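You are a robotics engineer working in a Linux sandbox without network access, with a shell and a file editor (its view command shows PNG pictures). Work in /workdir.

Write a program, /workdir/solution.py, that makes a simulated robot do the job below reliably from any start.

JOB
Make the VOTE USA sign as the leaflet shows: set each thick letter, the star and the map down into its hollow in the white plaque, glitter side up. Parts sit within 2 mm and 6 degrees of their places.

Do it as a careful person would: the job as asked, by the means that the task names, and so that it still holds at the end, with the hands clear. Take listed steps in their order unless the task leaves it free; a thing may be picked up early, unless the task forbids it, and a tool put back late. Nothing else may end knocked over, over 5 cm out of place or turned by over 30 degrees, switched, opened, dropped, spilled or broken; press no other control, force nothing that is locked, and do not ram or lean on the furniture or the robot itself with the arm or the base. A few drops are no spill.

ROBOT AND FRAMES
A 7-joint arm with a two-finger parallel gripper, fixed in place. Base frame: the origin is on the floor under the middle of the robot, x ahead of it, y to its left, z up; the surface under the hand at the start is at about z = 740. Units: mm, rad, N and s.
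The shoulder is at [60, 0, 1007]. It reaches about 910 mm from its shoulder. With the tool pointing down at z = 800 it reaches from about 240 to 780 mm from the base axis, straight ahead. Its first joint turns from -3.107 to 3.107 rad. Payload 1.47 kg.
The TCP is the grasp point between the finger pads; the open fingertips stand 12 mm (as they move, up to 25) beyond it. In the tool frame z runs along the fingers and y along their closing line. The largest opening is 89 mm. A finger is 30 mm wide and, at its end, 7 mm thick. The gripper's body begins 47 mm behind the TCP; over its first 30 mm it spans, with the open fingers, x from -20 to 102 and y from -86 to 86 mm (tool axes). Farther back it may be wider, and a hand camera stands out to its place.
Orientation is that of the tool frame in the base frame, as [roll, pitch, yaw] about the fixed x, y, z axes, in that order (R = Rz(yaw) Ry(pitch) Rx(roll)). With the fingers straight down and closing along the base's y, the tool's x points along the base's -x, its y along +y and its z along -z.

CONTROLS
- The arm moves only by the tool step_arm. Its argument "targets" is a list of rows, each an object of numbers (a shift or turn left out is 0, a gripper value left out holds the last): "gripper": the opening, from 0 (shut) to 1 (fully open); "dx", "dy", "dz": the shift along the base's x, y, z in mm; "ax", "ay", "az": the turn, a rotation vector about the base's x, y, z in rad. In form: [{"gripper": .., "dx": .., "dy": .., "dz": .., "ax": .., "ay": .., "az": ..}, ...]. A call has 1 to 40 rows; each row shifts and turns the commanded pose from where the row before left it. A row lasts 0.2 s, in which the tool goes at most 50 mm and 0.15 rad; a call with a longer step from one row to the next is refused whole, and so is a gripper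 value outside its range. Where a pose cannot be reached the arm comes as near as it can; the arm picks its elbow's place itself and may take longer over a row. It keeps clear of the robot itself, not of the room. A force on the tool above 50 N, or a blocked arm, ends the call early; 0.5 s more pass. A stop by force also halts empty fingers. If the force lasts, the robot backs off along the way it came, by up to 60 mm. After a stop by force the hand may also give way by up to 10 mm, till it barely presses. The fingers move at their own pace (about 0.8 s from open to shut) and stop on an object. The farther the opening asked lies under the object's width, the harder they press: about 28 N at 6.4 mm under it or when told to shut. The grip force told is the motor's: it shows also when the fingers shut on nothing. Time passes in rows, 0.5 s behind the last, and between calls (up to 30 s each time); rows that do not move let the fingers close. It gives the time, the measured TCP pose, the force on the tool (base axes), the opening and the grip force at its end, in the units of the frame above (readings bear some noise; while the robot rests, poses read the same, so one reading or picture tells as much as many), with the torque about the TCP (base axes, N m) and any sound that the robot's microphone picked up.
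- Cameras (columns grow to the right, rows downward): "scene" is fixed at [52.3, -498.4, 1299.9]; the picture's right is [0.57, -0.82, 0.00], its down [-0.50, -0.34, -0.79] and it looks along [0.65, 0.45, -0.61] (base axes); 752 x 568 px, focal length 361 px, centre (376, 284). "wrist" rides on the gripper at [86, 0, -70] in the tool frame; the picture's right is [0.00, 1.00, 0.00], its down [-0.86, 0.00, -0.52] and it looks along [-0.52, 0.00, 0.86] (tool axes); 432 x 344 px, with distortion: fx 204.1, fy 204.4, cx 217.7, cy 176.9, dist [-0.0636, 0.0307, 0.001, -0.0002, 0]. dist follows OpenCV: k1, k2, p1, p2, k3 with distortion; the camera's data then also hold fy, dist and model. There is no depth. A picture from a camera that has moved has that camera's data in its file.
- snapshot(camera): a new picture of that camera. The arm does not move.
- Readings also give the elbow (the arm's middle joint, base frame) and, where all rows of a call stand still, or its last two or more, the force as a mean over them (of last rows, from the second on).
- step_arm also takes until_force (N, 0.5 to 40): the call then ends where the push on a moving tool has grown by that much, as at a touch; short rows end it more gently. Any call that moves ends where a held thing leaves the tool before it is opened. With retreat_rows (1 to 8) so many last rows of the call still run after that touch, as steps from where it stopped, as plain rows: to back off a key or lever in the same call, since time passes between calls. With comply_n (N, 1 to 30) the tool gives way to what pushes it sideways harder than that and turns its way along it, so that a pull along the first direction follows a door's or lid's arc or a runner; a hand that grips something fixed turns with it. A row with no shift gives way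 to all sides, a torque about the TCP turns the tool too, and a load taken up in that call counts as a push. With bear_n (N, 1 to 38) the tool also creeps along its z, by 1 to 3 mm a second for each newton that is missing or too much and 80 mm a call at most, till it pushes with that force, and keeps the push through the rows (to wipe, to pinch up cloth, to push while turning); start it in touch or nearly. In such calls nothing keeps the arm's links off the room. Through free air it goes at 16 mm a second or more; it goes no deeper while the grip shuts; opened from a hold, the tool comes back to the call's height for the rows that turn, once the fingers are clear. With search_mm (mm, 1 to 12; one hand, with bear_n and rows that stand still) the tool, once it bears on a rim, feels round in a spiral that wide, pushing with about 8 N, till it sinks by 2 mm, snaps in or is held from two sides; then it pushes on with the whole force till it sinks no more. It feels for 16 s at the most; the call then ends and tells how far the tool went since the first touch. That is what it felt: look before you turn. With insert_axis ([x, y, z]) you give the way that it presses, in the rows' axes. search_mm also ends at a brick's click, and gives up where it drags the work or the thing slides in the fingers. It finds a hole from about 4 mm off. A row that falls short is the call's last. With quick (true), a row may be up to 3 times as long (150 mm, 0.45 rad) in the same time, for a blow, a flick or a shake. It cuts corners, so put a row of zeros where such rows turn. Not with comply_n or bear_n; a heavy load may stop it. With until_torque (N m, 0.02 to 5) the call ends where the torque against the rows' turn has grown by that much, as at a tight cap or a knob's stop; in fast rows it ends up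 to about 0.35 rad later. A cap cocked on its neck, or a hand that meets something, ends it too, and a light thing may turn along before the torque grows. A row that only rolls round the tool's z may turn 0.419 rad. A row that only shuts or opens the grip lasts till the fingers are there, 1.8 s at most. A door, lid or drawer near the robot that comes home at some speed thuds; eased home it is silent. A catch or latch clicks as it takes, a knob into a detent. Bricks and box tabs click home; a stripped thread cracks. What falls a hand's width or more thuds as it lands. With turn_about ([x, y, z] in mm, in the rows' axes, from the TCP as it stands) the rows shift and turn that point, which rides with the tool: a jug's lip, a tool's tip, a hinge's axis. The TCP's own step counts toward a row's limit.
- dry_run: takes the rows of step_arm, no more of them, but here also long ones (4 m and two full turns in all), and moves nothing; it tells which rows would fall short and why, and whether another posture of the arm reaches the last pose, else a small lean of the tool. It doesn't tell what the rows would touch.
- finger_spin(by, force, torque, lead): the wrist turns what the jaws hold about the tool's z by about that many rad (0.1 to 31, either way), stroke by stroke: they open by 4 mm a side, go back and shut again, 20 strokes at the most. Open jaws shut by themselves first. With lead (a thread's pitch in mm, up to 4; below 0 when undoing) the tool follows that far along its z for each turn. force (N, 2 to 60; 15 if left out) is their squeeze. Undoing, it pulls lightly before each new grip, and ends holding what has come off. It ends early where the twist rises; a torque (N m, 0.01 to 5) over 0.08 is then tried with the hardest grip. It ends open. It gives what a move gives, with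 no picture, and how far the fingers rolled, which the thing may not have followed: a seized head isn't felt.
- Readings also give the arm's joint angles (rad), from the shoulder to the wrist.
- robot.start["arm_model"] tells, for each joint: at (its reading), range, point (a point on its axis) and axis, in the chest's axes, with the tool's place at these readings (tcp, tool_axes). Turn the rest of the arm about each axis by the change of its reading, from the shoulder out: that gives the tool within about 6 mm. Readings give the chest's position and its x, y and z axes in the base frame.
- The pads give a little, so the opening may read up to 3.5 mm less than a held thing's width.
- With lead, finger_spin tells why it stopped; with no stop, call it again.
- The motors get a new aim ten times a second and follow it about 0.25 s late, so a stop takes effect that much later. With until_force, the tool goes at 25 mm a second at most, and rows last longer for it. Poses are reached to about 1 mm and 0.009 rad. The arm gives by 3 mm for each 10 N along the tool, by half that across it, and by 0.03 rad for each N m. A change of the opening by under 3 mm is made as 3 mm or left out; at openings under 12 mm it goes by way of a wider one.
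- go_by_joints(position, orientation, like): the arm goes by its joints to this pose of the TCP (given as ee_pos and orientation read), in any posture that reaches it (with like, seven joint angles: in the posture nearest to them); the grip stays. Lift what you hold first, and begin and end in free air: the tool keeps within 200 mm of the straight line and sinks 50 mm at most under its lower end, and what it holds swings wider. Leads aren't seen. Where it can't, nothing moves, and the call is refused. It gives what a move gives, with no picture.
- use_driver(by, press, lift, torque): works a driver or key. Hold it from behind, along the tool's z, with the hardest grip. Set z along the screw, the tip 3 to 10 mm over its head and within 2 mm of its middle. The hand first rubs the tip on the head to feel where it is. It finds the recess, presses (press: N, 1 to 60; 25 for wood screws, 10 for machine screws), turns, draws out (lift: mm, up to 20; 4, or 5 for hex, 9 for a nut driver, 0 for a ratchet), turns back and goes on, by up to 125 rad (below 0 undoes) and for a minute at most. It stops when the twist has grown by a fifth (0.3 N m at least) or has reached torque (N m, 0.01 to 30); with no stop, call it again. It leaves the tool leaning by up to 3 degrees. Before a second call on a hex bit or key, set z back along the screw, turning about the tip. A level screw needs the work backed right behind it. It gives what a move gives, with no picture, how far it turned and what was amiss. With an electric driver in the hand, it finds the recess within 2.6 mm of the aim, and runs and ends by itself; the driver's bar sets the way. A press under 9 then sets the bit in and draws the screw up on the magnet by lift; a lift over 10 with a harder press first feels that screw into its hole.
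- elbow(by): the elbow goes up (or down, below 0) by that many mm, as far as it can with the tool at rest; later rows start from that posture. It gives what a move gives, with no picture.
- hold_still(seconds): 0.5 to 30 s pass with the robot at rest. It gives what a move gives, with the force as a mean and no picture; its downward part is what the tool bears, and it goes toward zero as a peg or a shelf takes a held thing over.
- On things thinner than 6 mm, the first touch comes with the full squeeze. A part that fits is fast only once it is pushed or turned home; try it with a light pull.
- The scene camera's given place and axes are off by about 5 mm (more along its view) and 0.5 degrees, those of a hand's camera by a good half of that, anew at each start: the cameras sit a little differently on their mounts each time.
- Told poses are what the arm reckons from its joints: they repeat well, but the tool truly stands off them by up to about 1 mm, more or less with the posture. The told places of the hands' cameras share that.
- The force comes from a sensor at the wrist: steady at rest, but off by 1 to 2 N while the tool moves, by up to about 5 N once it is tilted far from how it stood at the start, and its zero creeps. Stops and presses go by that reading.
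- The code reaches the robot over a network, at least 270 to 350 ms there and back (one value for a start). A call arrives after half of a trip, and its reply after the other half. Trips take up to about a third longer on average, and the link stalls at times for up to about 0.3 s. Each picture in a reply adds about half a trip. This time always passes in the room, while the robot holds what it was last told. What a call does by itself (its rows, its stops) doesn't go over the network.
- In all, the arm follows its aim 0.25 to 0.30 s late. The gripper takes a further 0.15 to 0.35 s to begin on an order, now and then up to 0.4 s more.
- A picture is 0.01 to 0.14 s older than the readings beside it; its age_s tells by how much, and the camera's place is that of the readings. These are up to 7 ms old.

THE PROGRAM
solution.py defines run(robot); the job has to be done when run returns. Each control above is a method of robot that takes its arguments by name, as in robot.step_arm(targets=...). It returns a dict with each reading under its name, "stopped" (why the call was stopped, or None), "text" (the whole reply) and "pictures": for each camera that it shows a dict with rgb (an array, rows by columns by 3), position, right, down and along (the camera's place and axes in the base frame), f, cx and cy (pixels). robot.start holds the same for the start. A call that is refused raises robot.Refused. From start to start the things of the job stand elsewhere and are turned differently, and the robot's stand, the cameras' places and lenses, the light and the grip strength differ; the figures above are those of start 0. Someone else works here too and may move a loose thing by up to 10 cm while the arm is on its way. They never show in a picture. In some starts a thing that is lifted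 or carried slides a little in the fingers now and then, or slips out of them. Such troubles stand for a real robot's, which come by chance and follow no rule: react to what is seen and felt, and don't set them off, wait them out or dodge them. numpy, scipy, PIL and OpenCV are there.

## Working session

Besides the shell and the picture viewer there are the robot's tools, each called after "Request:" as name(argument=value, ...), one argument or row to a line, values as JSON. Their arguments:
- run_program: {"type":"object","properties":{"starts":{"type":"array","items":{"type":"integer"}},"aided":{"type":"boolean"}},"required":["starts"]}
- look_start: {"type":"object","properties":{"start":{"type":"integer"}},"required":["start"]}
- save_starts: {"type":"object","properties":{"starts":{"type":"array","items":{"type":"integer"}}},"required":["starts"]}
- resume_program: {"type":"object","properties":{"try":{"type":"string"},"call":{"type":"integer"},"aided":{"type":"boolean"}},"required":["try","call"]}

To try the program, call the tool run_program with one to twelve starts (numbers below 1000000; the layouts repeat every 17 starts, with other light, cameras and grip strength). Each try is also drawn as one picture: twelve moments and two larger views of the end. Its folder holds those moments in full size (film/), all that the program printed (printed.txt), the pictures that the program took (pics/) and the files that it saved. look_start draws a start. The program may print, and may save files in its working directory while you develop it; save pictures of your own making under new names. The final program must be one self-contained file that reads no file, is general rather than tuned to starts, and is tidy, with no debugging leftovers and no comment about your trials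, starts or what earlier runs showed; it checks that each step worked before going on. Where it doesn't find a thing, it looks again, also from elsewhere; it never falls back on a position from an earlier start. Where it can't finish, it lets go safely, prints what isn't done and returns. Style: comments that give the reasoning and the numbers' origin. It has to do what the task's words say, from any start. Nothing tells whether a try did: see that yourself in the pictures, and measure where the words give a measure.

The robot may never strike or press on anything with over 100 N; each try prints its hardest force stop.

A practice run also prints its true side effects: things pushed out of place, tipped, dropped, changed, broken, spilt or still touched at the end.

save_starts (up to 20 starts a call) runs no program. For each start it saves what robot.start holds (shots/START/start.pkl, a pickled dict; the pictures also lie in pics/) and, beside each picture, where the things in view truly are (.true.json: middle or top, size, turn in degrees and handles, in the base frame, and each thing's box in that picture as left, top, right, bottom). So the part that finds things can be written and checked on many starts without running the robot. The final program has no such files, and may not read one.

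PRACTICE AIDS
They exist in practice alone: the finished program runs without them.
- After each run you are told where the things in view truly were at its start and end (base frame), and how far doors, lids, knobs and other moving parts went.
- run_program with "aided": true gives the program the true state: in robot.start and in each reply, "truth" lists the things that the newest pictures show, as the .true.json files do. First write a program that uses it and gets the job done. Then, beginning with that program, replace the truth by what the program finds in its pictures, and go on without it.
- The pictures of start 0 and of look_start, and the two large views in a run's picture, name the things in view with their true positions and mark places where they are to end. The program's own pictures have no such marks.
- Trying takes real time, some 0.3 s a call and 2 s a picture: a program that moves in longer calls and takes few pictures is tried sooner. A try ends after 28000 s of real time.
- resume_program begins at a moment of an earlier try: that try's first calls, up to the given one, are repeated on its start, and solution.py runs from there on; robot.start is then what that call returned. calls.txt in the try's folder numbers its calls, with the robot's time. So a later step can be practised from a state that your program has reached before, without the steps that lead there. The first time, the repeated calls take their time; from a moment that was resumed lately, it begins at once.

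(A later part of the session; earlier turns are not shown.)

Request:
run_program(
  starts=[700,701,702,703,704,705,706,707,708,709,710,711],
)

```text
start 700: the program ran to its end; ended at 1009 s after 575 calls; force stops 0; side effects: none; picture: runs/054_start700/film.png
truly, at the start (base frame, mm): sign plaque middle [327.0, 485.0, 749.0], turned -49.0 degrees; thick v letter middle [679.0, 193.0, 748.0], turned -15.0 degrees; thick o letter middle [506.0, 266.0, 748.0], turned -40.0 degrees; thick t letter middle [260.0, 381.0, 748.0], turned -168.0 degrees; thick e letter middle [552.0, 123.0, 748.0], turned 128.0 degrees; thick u letter middle [549.0, 326.0, 748.0], turned 12.0 degrees; thick s letter middle [459.0, 350.0, 748.0], turned 9.0 degrees; thick a letter middle [416.0, 256.0, 748.0], turned 3.0 degrees; thick red star middle [788.0, 315.0, 748.0], turned -167.0 degrees; thick glitter map inlay middle [572.0, 214.0, 748.0], turned -53.0 degrees; door middle [192.0, -405.0, 999.0], turned to 0.0 degrees (shut 0.0, open 100.0)
truly, at the end (base frame, mm): sign plaque middle [327.0, 484.0, 749.0], turned -49.0 degrees; thick v letter middle [288.0, 580.0, 760.0], turned -49.0 degrees; thick o letter middle [321.0, 541.0, 760.0], turned 50.0 degrees; thick t letter middle [352.0, 504.0, 760.0], turned -49.0 degrees; thick e letter middle [380.0, 472.0, 760.0], turned -50.0 degrees; thick u letter middle [240.0, 537.0, 760.0], turned -49.0 degrees; thick s letter middle [268.0, 504.0, 760.0], turned 130.0 degrees; thick a letter middle [300.0, 467.0, 760.0], turned -48.0 degrees; thick red star middle [411.0, 434.0, 760.0], turned 23.0 degrees; thick glitter map inlay middle [352.0, 406.0, 760.0], turned -50.0 degrees; sign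 leaflet middle [604.0, 518.0, 873.0], turned -47.0 degrees
truly, parts that move: door turns from 0 (shut) to 100 (open) degrees: 0 at the start, 0 to 0 on the way, 0 at the end
All nine parts sit in their hollows.

start 701: the program ran to its end; ended at 775 s after 455 calls; force stops 0; side effects: none; picture: runs/054_start701/film.png
truly, at the start (base frame, mm): sign plaque middle [294.0, 409.0, 749.0], turned -45.0 degrees; thick v letter middle [652.0, 171.0, 748.0], turned -132.0 degrees; thick o letter middle [364.0, 129.0, 748.0], turned -69.0 degrees; thick t letter middle [404.0, 227.0, 748.0], turned 68.0 degrees; thick e letter middle [503.0, 67.0, 748.0], turned -146.0 degrees; thick u letter middle [537.0, 233.0, 748.0], turned -34.0 degrees; thick s letter middle [169.0, 339.0, 748.0], turned -62.0 degrees; thick a letter middle [282.0, 230.0, 748.0], turned -19.0 degrees; thick red star middle [727.0, 290.0, 748.0], turned 73.0 degrees; thick glitter map inlay middle [497.0, 162.0, 748.0], turned -40.0 degrees
truly, at the end (base frame, mm): sign plaque middle [294.0, 409.0, 749.0], turned -45.0 degrees; thick v letter middle [247.0, 501.0, 760.0], turned -45.0 degrees; thick o letter middle [283.0, 464.0, 760.0], turned 156.0 degrees; thick t letter middle [318.0, 430.0, 760.0], turned -45.0 degrees; thick e letter middle [348.0, 400.0, 760.0], turned -45.0 degrees; thick u letter middle [204.0, 454.0, 760.0], turned -45.0 degrees; thick s letter middle [234.0, 424.0, 760.0], turned -45.0 degrees; thick a letter middle [269.0, 389.0, 760.0], turned -45.0 degrees; thick red star middle [385.0, 363.0, 760.0], turned -116.0 degrees; thick glitter map inlay middle [325.0, 333.0, 760.0], turned -45.0 degrees; sign leaflet middle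 [432.0, 531.0, 873.0], turned -46.0 degrees; thumb nut middle [-1.0, 552.0, 746.0], turned -45.0 degrees; clamp frame middle [46.0, 668.0, 757.0], turned -43.0 degrees; frame rest middle [46.0, 668.0, 746.0], turned -45.0 degrees; thumb nut middle [-56.0, 579.0, 746.0], turned -45.0 degrees; thumb nut middle [-83.0, 634.0, 746.0], turned -45.0 degrees
All nine parts sit in their hollows.

start 702: the program ran to its end; ended at 862 s after 508 calls; force stops 0; side effects: none; picture: runs/054_start702/film.png
truly, at the start (base frame, mm): sign plaque middle [178.0, 378.0, 749.0], turned -53.0 degrees; thick v letter middle [553.0, 123.0, 748.0], turned -68.0 degrees; thick o letter middle [470.0, 169.0, 748.0], turned -128.0 degrees; thick t letter middle [659.0, 260.0, 748.0], turned -70.0 degrees; thick e letter middle [680.0, 343.0, 748.0], turned -150.0 degrees; thick u letter middle [386.0, 326.0, 748.0], turned 37.0 degrees; thick s letter middle [641.0, 176.0, 748.0], turned -139.0 degrees; thick a letter middle [431.0, 284.0, 748.0], turned -132.0 degrees; thick red star middle [443.0, 81.0, 748.0], turned -117.0 degrees; thick glitter map inlay middle [386.0, 199.0, 748.0], turned -40.0 degrees
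truly, at the end (base frame, mm): sign plaque middle [178.0, 378.0, 749.0], turned -53.0 degrees; thick v letter middle [145.0, 476.0, 760.0], turned -53.0 degrees; thick o letter middle [176.0, 435.0, 760.0], turned -151.0 degrees; thick t letter middle [205.0, 396.0, 760.0], turned -53.0 degrees; thick e letter middle [231.0, 363.0, 760.0], turned -54.0 degrees; thick u letter middle [95.0, 435.0, 760.0], turned -52.0 degrees; thick s letter middle [121.0, 401.0, 760.0], turned 127.0 degrees; thick a letter middle [150.0, 362.0, 760.0], turned -52.0 degrees; thick red star middle [258.0, 321.0, 760.0], turned 91.0 degrees; thick glitter map inlay middle [199.0, 299.0, 760.0], turned -53.0 degrees; thumb nut middle [-1.0, 552.0, 746.0], turned -45.0 degrees; clamp frame middle [46.0, 668.0, 757.0], turned -43.0 degrees; thumb nut middle [-56.0, 579.0, 746.0], turned -45.0 degrees; frame rest middle [46.0, 668.0, 746.0], turned -45.0 degrees; sign leaflet middle [447.0, 509.0, 873.0], turned -44.0 degrees; thumb nut middle [-83.0, 634.0, 746.0], turned -45.0 degrees
All nine parts sit in their hollows.

start 703: the program ran to its end; ended at 1114 s after 686 calls; force stops 0; side effects: none; picture: runs/054_start703/film.png
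truly, at the start (base frame, mm): sign plaque middle [413.0, 354.0, 749.0], turned 37.0 degrees; thick v letter middle [534.0, 233.0, 748.0], turned -107.0 degrees; thick o letter middle [728.0, 18.0, 748.0], turned -73.0 degrees; thick t letter middle [615.0, 166.0, 748.0], turned -148.0 degrees; thick e letter middle [589.0, 87.0, 748.0], turned 10.0 degrees; thick u letter middle [596.0, 272.0, 748.0], turned 161.0 degrees; thick s letter middle [839.0, 165.0, 748.0], turned 125.0 degrees; thick a letter middle [464.0, 153.0, 748.0], turned 164.0 degrees; thick red star middle [769.0, 143.0, 748.0], turned -50.0 degrees; thick glitter map inlay middle [686.0, 127.0, 748.0], turned -56.0 degrees; sign leaflet middle [708.0, 418.0, 873.0], turned -45.0 degrees
truly, at the end (base frame, mm): sign plaque middle [413.0, 354.0, 749.0], turned 37.0 degrees; thick v letter middle [315.0, 321.0, 760.0], turned 37.0 degrees; thick o letter middle [356.0, 352.0, 760.0], turned 2.0 degrees; thick t letter middle [396.0, 381.0, 760.0], turned 37.0 degrees; thick e letter middle [429.0, 407.0, 760.0], turned 37.0 degrees; thick u letter middle [356.0, 271.0, 760.0], turned 38.0 degrees; thick s letter middle [391.0, 297.0, 760.0], turned 37.0 degrees; thick a letter middle [429.0, 326.0, 760.0], turned 38.0 degrees; thick red star middle [469.0, 435.0, 760.0], turned 109.0 degrees; thick glitter map inlay middle [494.0, 375.0, 760.0], turned 37.0 degrees; thumb nut middle [212.0, 481.0, 746.0], turned -45.0 degrees; thumb nut middle [156.0, 508.0, 746.0], turned -45.0 degrees; clamp frame middle [258.0, 597.0, 757.0], turned -43.0 degrees; frame rest middle [258.0, 597.0, 746.0], turned -45.0 degrees; thumb nut middle [130.0, 564.0, 746.0], turned -45.0 degrees; sign leaflet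 middle [708.0, 418.0, 873.0], turned -45.0 degrees
All nine parts sit in their hollows.

start 704: the program ran to its end; ended at 763 s after 447 calls; force stops 0; side effects: none; picture: runs/054_start704/film.png
truly, at the start (base frame, mm): sign plaque middle [387.0, 344.0, 749.0], turned -45.0 degrees; thick v letter middle [630.0, -45.0, 748.0], turned 49.0 degrees; thick o letter middle [500.0, 5.0, 748.0], turned -70.0 degrees; thick t letter middle [615.0, 141.0, 748.0], turned 34.0 degrees; thick e letter middle [563.0, -71.0, 748.0], turned -70.0 degrees; thick u letter middle [804.0, 148.0, 748.0], turned 6.0 degrees; thick s letter middle [376.0, 132.0, 748.0], turned -25.0 degrees; thick a letter middle [525.0, 203.0, 748.0], turned -36.0 degrees; thick red star middle [656.0, 16.0, 748.0], turned 136.0 degrees; thick glitter map inlay middle [569.0, 60.0, 748.0], turned -53.0 degrees; thumb nut middle [105.0, 446.0, 746.0], turned -45.0 degrees; clamp frame middle [152.0, 562.0, 757.0], turned -43.0 degrees; frame rest middle [152.0, 562.0, 746.0], turned -45.0 degrees; sign leaflet middle [602.0, 382.0, 873.0], turned -45.0 degrees
truly, at the end (base frame, mm): sign plaque middle [387.0, 344.0, 749.0], turned -45.0 degrees; thick v letter middle [340.0, 435.0, 760.0], turned -45.0 degrees; thick o letter middle [377.0, 400.0, 760.0], turned 34.0 degrees; thick t letter middle [411.0, 365.0, 760.0], turned -45.0 degrees; thick e letter middle [441.0, 336.0, 760.0], turned -45.0 degrees; thick u letter middle [297.0, 389.0, 760.0], turned -45.0 degrees; thick s letter middle [327.0, 358.0, 760.0], turned -45.0 degrees; thick a letter middle [362.0, 324.0, 760.0], turned -45.0 degrees; thick red star middle [477.0, 299.0, 760.0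], turned -46.0 degrees; thick glitter map inlay middle [419.0, 267.0, 760.0], turned -45.0 degrees; sign leaflet middle [602.0, 382.0, 873.0], turned -45.0 degrees; thumb nut middle [105.0, 446.0, 746.0], turned -45.0 degrees; clamp frame middle [152.0, 562.0, 757.0], turned -43.0 degrees; frame rest middle [152.0, 562.0, 746.0], turned -45.0 degrees; thumb nut middle [50.0, 473.0, 746.0], turned -45.0 degrees; thumb nut middle [23.0, 528.0, 746.0], turned -45.0 degrees
All nine parts sit in their hollows.

start 705: the program ran to its end; ended at 891 s after 547 calls; force stops 0; side effects: none; picture: runs/054_start705/film.png
truly, at the start (base frame, mm): sign plaque middle [302.0, 364.0, 749.0], turned 141.0 degrees; thick v letter middle [649.0, 25.0, 748.0], turned 74.0 degrees; thick o letter middle [515.0, 171.0, 748.0], turned -22.0 degrees; thick t letter middle [722.0, 91.0, 748.0], turned 131.0 degrees; thick e letter middle [580.0, -37.0, 748.0], turned -41.0 degrees; thick u letter middle [653.0, 157.0, 748.0], turned 20.0 degrees; thick s letter middle [481.0, 29.0, 748.0], turned -109.0 degrees; thick a letter middle [272.0, 184.0, 748.0], turned -163.0 degrees; thick red star middle [402.0, 189.0, 748.0], turned 82.0 degrees; thick glitter map inlay middle [568.0, 72.0, 748.0], turned -138.0 degrees; sign leaflet middle [551.0, 411.0, 873.0], turned -45.0 degrees
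truly, at the end (base frame, mm): sign plaque middle [302.0, 364.0, 749.0], turned 141.0 degrees; thick v letter middle [357.0, 277.0, 760.0], turned 141.0 degrees; thick o letter middle [318.0, 309.0, 760.0], turned -151.0 degrees; thick t letter middle [280.0, 341.0, 760.0], turned 141.0 degrees; thick e letter middle [247.0, 367.0, 760.0], turned 141.0 degrees; thick u letter middle [396.0, 328.0, 760.0], turned 142.0 degrees; thick s letter middle [363.0, 355.0, 760.0], turned 141.0 degrees; thick a letter middle [325.0, 386.0, 760.0], turned 140.0 degrees; thick red star middle [212.0, 402.0, 760.0], turned -75.0 degrees; thick glitter map inlay middle [264.0, 437.0, 760.0], turned 141.0 degrees; sign leaflet middle [551.0, 411.0, 873.0], turned -45.0 degrees; thumb nut middle [105.0, 446.0, 746.0], turned -45.0 degrees; clamp frame middle [152.0, 562.0, 757.0], turned -43.0 degrees; frame rest middle [152.0, 562.0, 746.0], turned -45.0 degrees; thumb nut middle [50.0, 473.0, 746.0], turned -45.0 degrees; thumb nut middle [23.0, 528.0, 746.0], turned -45.0 degrees
All nine parts sit in their hollows.

start 706: the program ran to its end; ended at 736 s after 424 calls; force stops 0; side effects: none; picture: runs/054_start706/film.png
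truly, at the start (base frame, mm): sign plaque middle [463.0, 365.0, 749.0], turned -31.0 degrees; thick v letter middle [787.0, 33.0, 748.0], turned 108.0 degrees; thick o letter middle [643.0, 12.0, 748.0], turned -6.0 degrees; thick t letter middle [866.0, 123.0, 748.0], turned 27.0 degrees; thick e letter middle [575.0, 64.0, 748.0], turned -122.0 degrees; thick u letter middle [660.0, 217.0, 748.0], turned 142.0 degrees; thick s letter middle [470.0, 163.0, 748.0], turned 120.0 degrees; thick a letter middle [633.0, 149.0, 748.0], turned -101.0 degrees; thick red star middle [716.0, 91.0, 748.0], turned -129.0 degrees; thick glitter map inlay middle [757.0, 163.0, 748.0], turned -49.0 degrees; sign leaflet middle [731.0, 395.0, 873.0], turned -44.0 degrees
truly, at the end (base frame, mm): sign plaque middle [463.0, 365.0, 749.0], turned -31.0 degrees; thick v letter middle [395.0, 442.0, 760.0], turned -31.0 degrees; thick o letter middle [439.0, 417.0, 760.0], turned -7.0 degrees; thick t letter middle [481.0, 391.0, 760.0], turned -31.0 degrees; thick e letter middle [517.0, 370.0, 760.0], turned -31.0 degrees; thick u letter middle [364.0, 386.0, 760.0], turned -31.0 degrees; thick s letter middle [400.0, 365.0, 760.0], turned 149.0 degrees; thick a letter middle [443.0, 339.0, 760.0], turned -31.0 degrees; thick red star middle [561.0, 344.0, 760.0], turned -31.0 degrees; thick glitter map inlay middle [511.0, 298.0, 760.0], turned -31.0 degrees; thumb nut middle [212.0, 481.0, 746.0], turned -45.0 degrees; clamp frame middle [258.0, 597.0, 757.0], turned -43.0 degrees; frame rest middle [258.0, 597.0, 746.0], turned -45.0 degrees; sign leaflet middle [731.0, 395.0, 873.0], turned -44.0 degrees; thumb nut middle [156.0, 508.0, 746.0], turned -45.0 degrees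; thumb nut middle [130.0, 564.0, 746.0], turned -45.0 degrees
All nine parts sit in their hollows.

start 707: the program ran to its end; ended at 775 s after 447 calls; force stops 0; side effects: none; picture: runs/054_start707/film.png
truly, at the start (base frame, mm): sign plaque middle [368.0, 403.0, 749.0], turned -45.0 degrees; thick v letter middle [627.0, 88.0, 748.0], turned 129.0 degrees; thick o letter middle [370.0, 199.0, 748.0], turned -16.0 degrees; thick t letter middle [512.0, 228.0, 748.0], turned 122.0 degrees; thick e letter middle [539.0, 2.0, 748.0], turned -13.0 degrees; thick u letter middle [603.0, 202.0, 748.0], turned -151.0 degrees; thick s letter middle [482.0, 164.0, 748.0], turned 17.0 degrees; thick a letter middle [764.0, 311.0, 748.0], turned -38.0 degrees; thick red star middle [684.0, 169.0, 748.0], turned 30.0 degrees; thick glitter map inlay middle [560.0, 119.0, 748.0], turned -120.0 degrees
truly, at the end (base frame, mm): sign plaque middle [368.0, 403.0, 749.0], turned -45.0 degrees; thick v letter middle [322.0, 495.0, 760.0], turned -45.0 degrees; thick o letter middle [358.0, 459.0, 760.0], turned 89.0 degrees; thick t letter middle [392.0, 424.0, 760.0], turned -45.0 degrees; thick e letter middle [422.0, 394.0, 760.0], turned -44.0 degrees; thick u letter middle [277.0, 449.0, 760.0], turned -45.0 degrees; thick s letter middle [307.0, 418.0, 760.0], turned 135.0 degrees; thick a letter middle [342.0, 383.0, 760.0], turned -45.0 degrees; thick red star middle [459.0, 356.0, 760.0], turned -117.0 degrees; thick glitter map inlay middle [399.0, 327.0, 760.0], turned -45.0 degrees; sign leaflet middle [566.0, 488.0, 873.0], turned -45.0 degrees; thumb nut middle [70.0, 552.0, 746.0], turned -45.0 degrees; clamp frame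 middle [117.0, 668.0, 757.0], turned -43.0 degrees; frame rest middle [117.0, 668.0, 746.0], turned -45.0 degrees; thumb nut middle [15.0, 579.0, 746.0], turned -45.0 degrees
All nine parts sit in their hollows.

start 708: the program ran to its end; ended at 669 s after 390 calls; force stops 0; side effects: none; picture: runs/054_start708/film.png
truly, at the start (base frame, mm): sign plaque middle [479.0, 234.0, 749.0], turned -42.0 degrees; thick v letter middle [594.0, 72.0, 748.0], turned 90.0 degrees; thick o letter middle [513.0, -38.0, 748.0], turned -18.0 degrees; thick t letter middle [345.0, 160.0, 748.0], turned -91.0 degrees; thick e letter middle [715.0, -42.0, 748.0], turned -116.0 degrees; thick u letter middle [463.0, 31.0, 748.0], turned -30.0 degrees; thick s letter middle [659.0, 113.0, 748.0], turned -174.0 degrees; thick a letter middle [418.0, 98.0, 748.0], turned 38.0 degrees; thick red star middle [783.0, 101.0, 748.0], turned 9.0 degrees; thick glitter map inlay middle [598.0, -82.0, 748.0], turned 116.0 degrees; sign leaflet middle [603.0, 382.0, 873.0], turned -44.0 degrees; clamp frame middle [187.0, 527.0, 757.0], turned -43.0 degrees; frame rest middle [187.0, 527.0, 746.0], turned -45.0 degrees
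truly, at the end (base frame, mm): sign plaque middle [479.0, 234.0, 749.0], turned -42.0 degrees; thick v letter middle [427.0, 324.0, 760.0], turned -42.0 degrees; thick o letter middle [465.0, 290.0, 760.0], turned 150.0 degrees; thick t letter middle [502.0, 257.0, 760.0], turned -41.0 degrees; thick e letter middle [533.0, 230.0, 760.0], turned -42.0 degrees; thick u letter middle [386.0, 274.0, 760.0], turned -42.0 degrees; thick s letter middle [418.0, 245.0, 760.0], turned -42.0 degrees; thick a letter middle [455.0, 213.0, 760.0], turned -42.0 degrees; thick red star middle [571.0, 195.0, 760.0], turned -42.0 degrees; thick glitter map inlay middle [514.0, 160.0, 760.0], turned -42.0 degrees; sign leaflet middle [603.0, 382.0, 873.0], turned -44.0 degrees; thumb nut middle [141.0, 411.0, 746.0], turned -45.0 degrees; clamp frame middle [187.0, 527.0, 757.0], turned -43.0 degrees; frame rest middle [187.0, 527.0, 746.0], turned -45.0 degrees; thumb nut middle [86.0, 438.0, 746.0], turned -45.0 degrees
All nine parts sit in their hollows.

start 709: the program ran to its end; ended at 677 s after 385 calls; force stops 0; side effects: none; picture: runs/054_start709/film.png
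truly, at the start (base frame, mm): sign plaque middle [446.0, -69.0, 749.0], turned -90.0 degrees; thick v letter middle [339.0, -343.0, 748.0], turned 59.0 degrees; thick o letter middle [361.0, -261.0, 748.0], turned -165.0 degrees; thick t letter middle [484.0, -393.0, 748.0], turned -119.0 degrees; thick e letter middle [507.0, -290.0, 748.0], turned -60.0 degrees; thick u letter middle [409.0, -344.0, 748.0], turned -88.0 degrees; thick s letter middle [321.0, -434.0, 748.0], turned 74.0 degrees; thick a letter middle [400.0, -437.0, 748.0], turned 139.0 degrees; thick red star middle [502.0, -474.0, 748.0], turned 33.0 degrees; thick glitter map inlay middle [323.0, -12.0, 748.0], turned 57.0 degrees; sign leaflet middle [651.0, -145.0, 873.0], turned -90.0 degrees; clamp frame middle [455.0, 290.0, 757.0], turned -88.0 degrees; thumb nut middle [340.0, 241.0, 746.0], turned -90.0 degrees; frame rest middle [455.0, 290.0, 746.0], turned -90.0 degrees; thumb nut middle [320.0, 299.0, 746.0], turned -90.0 degrees
truly, at the end (base frame, mm): sign plaque middle [446.0, -69.0, 749.0], turned -90.0 degrees; thick v letter middle [478.0, 29.0, 760.0], turned -90.0 degrees; thick o letter middle [478.0, -22.0, 760.0], turned 9.0 degrees; thick t letter middle [478.0, -71.0, 760.0], turned -90.0 degrees; thick e letter middle [478.0, -113.0, 760.0], turned -90.0 degrees; thick u letter middle [414.0, 26.0, 760.0], turned -90.0 degrees; thick s letter middle [414.0, -16.0, 760.0], turned 90.0 degrees; thick a letter middle [414.0, -65.0, 760.0], turned -89.0 degrees; thick red star middle [475.0, -163.0, 760.0], turned 55.0 degrees; thick glitter map inlay middle [414.0, -145.0, 760.0], turned -90.0 degrees; sign leaflet middle [651.0, -145.0, 873.0], turned -90.0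 degrees; thumb nut middle [340.0, 241.0, 746.0], turned -90.0 degrees; clamp frame middle [455.0, 290.0, 757.0], turned -88.0 degrees; frame rest middle [455.0, 290.0, 746.0], turned -90.0 degrees; thumb nut middle [320.0, 299.0, 746.0], turned -90.0 degrees; thumb nut middle [340.0, 357.0, 746.0], turned -90.0 degrees
All nine parts sit in their hollows.

start 710: the program ran to its end; ended at 776 s after 441 calls; force stops 0; side effects: none; picture: runs/054_start710/film.png
truly, at the start (base frame, mm): sign plaque middle [457.0, 338.0, 749.0], turned -44.0 degrees; thick v letter middle [614.0, 59.0, 748.0], turned -89.0 degrees; thick o letter middle [487.0, 144.0, 748.0], turned 173.0 degrees; thick t letter middle [558.0, 198.0, 748.0], turned 50.0 degrees; thick e letter middle [697.0, 71.0, 748.0], turned -28.0 degrees; thick u letter middle [558.0, 108.0, 748.0], turned -41.0 degrees; thick s letter middle [337.0, 250.0, 748.0], turned -176.0 degrees; thick a letter middle [845.0, 244.0, 748.0], turned 6.0 degrees; thick red star middle [780.0, 123.0, 748.0], turned -17.0 degrees; thick glitter map inlay middle [648.0, 172.0, 748.0], turned 4.0 degrees; sign leaflet middle [631.0, 429.0, 873.0], turned -45.0 degrees
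truly, at the end (base frame, mm): sign plaque middle [457.0, 338.0, 749.0], turned -44.0 degrees; thick v letter middle [409.0, 430.0, 760.0], turned -45.0 degrees; thick o letter middle [445.0, 395.0, 760.0], turned 9.0 degrees; thick t letter middle [480.0, 360.0, 760.0], turned -44.0 degrees; thick e letter middle [511.0, 331.0, 760.0], turned -44.0 degrees; thick u letter middle [366.0, 383.0, 760.0], turned -44.0 degrees; thick s letter middle [397.0, 353.0, 760.0], turned -45.0 degrees; thick a letter middle [432.0, 318.0, 760.0], turned -44.0 degrees; thick red star middle [546.0, 291.0, 760.0], turned 172.0 degrees; thick glitter map inlay middle [489.0, 263.0, 760.0], turned -44.0 degrees; sign leaflet middle [631.0, 429.0, 873.0], turned -45.0 degrees; thumb nut middle [141.0, 482.0, 746.0], turned -45.0 degrees; clamp frame middle [188.0, 597.0, 757.0], turned -43.0 degrees; frame rest middle [188.0, 597.0, 746.0], turned -45.0 degrees; thumb nut middle [86.0, 508.0, 746.0], turned -45.0 degrees; thumb nut middle [59.0, 564.0, 746.0], turned -45.0 degrees
All nine parts sit in their hollows.

start 711: the program ran to its end; ended at 639 s after 386 calls; force stops 0; side effects: none; picture: runs/054_start711/film.png
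truly, at the start (base frame, mm): sign plaque middle [421.0, -9.0, 749.0], turned -93.0 degrees; thick v letter middle [337.0, -350.0, 748.0], turned -55.0 degrees; thick o letter middle [361.0, -227.0, 748.0], turned -86.0 degrees; thick t letter middle [446.0, -281.0, 748.0], turned 133.0 degrees; thick e letter middle [577.0, -365.0, 748.0], turned 154.0 degrees; thick u letter middle [453.0, -185.0, 748.0], turned 122.0 degrees; thick s letter middle [322.0, -426.0, 748.0], turned -28.0 degrees; thick a letter middle [294.0, -192.0, 748.0], turned -107.0 degrees; thick red star middle [489.0, -383.0, 748.0], turned -45.0 degrees; thick glitter map inlay middle [290.0, -88.0, 748.0], turned 11.0 degrees
truly, at the end (base frame, mm): sign plaque middle [421.0, -9.0, 749.0], turned -93.0 degrees; thick v letter middle [458.0, 87.0, 760.0], turned -93.0 degrees; thick o letter middle [456.0, 36.0, 760.0], turned -149.0 degrees; thick t letter middle [454.0, -13.0, 760.0], turned -93.0 degrees; thick e letter middle [451.0, -55.0, 760.0], turned -93.0 degrees; thick u letter middle [394.0, 88.0, 760.0], turned -93.0 degrees; thick s letter middle [392.0, 46.0, 760.0], turned -93.0 degrees; thick a letter middle [390.0, -3.0, 760.0], turned -93.0 degrees; thick red star middle [445.0, -107.0, 760.0], turned 123.0 degrees; thick glitter map inlay middle [386.0, -83.0, 760.0], turned -93.0 degrees; sign leaflet middle [644.0, -103.0, 873.0], turned -92.0 degrees; thumb nut middle [340.0, 291.0, 746.0], turned -90.0 degrees; clamp frame middle [455.0, 340.0, 757.0], turned -88.0 degrees; frame rest middle [455.0, 340.0, 746.0], turned -90.0 degrees; thumb nut middle [320.0, 349.0, 746.0], turned -90.0 degrees; thumb nut middle [340.0, 407.0, 746.0], turned -90.0 degrees
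All nine parts sit in their hollows.
```

```bash
cd /workdir && cmp solution.py /tmp/final_solution.py && wc -l solution.py && ls runs | tail -15 && ls runs/054* | head -40
```

```text
2159 solution.py
053_start594
053_start596
053_start611
054_start700
054_start701
054_start702
054_start703
054_start704
054_start705
054_start706
054_start707
054_start708
054_start709
054_start710
054_start711
runs/054_start700:
calls.txt
film
film.png
pics
printed.txt
solution.py

runs/054_start701:
calls.txt
film
film.png
pics
printed.txt
solution.py

runs/054_start702:
calls.txt
film
film.png
pics
printed.txt
solution.py

runs/054_start703:
calls.txt
film
film.png
pics
printed.txt
solution.py

runs/054_start704:
calls.txt
film
film.png
pics
printed.txt
solution.py
```

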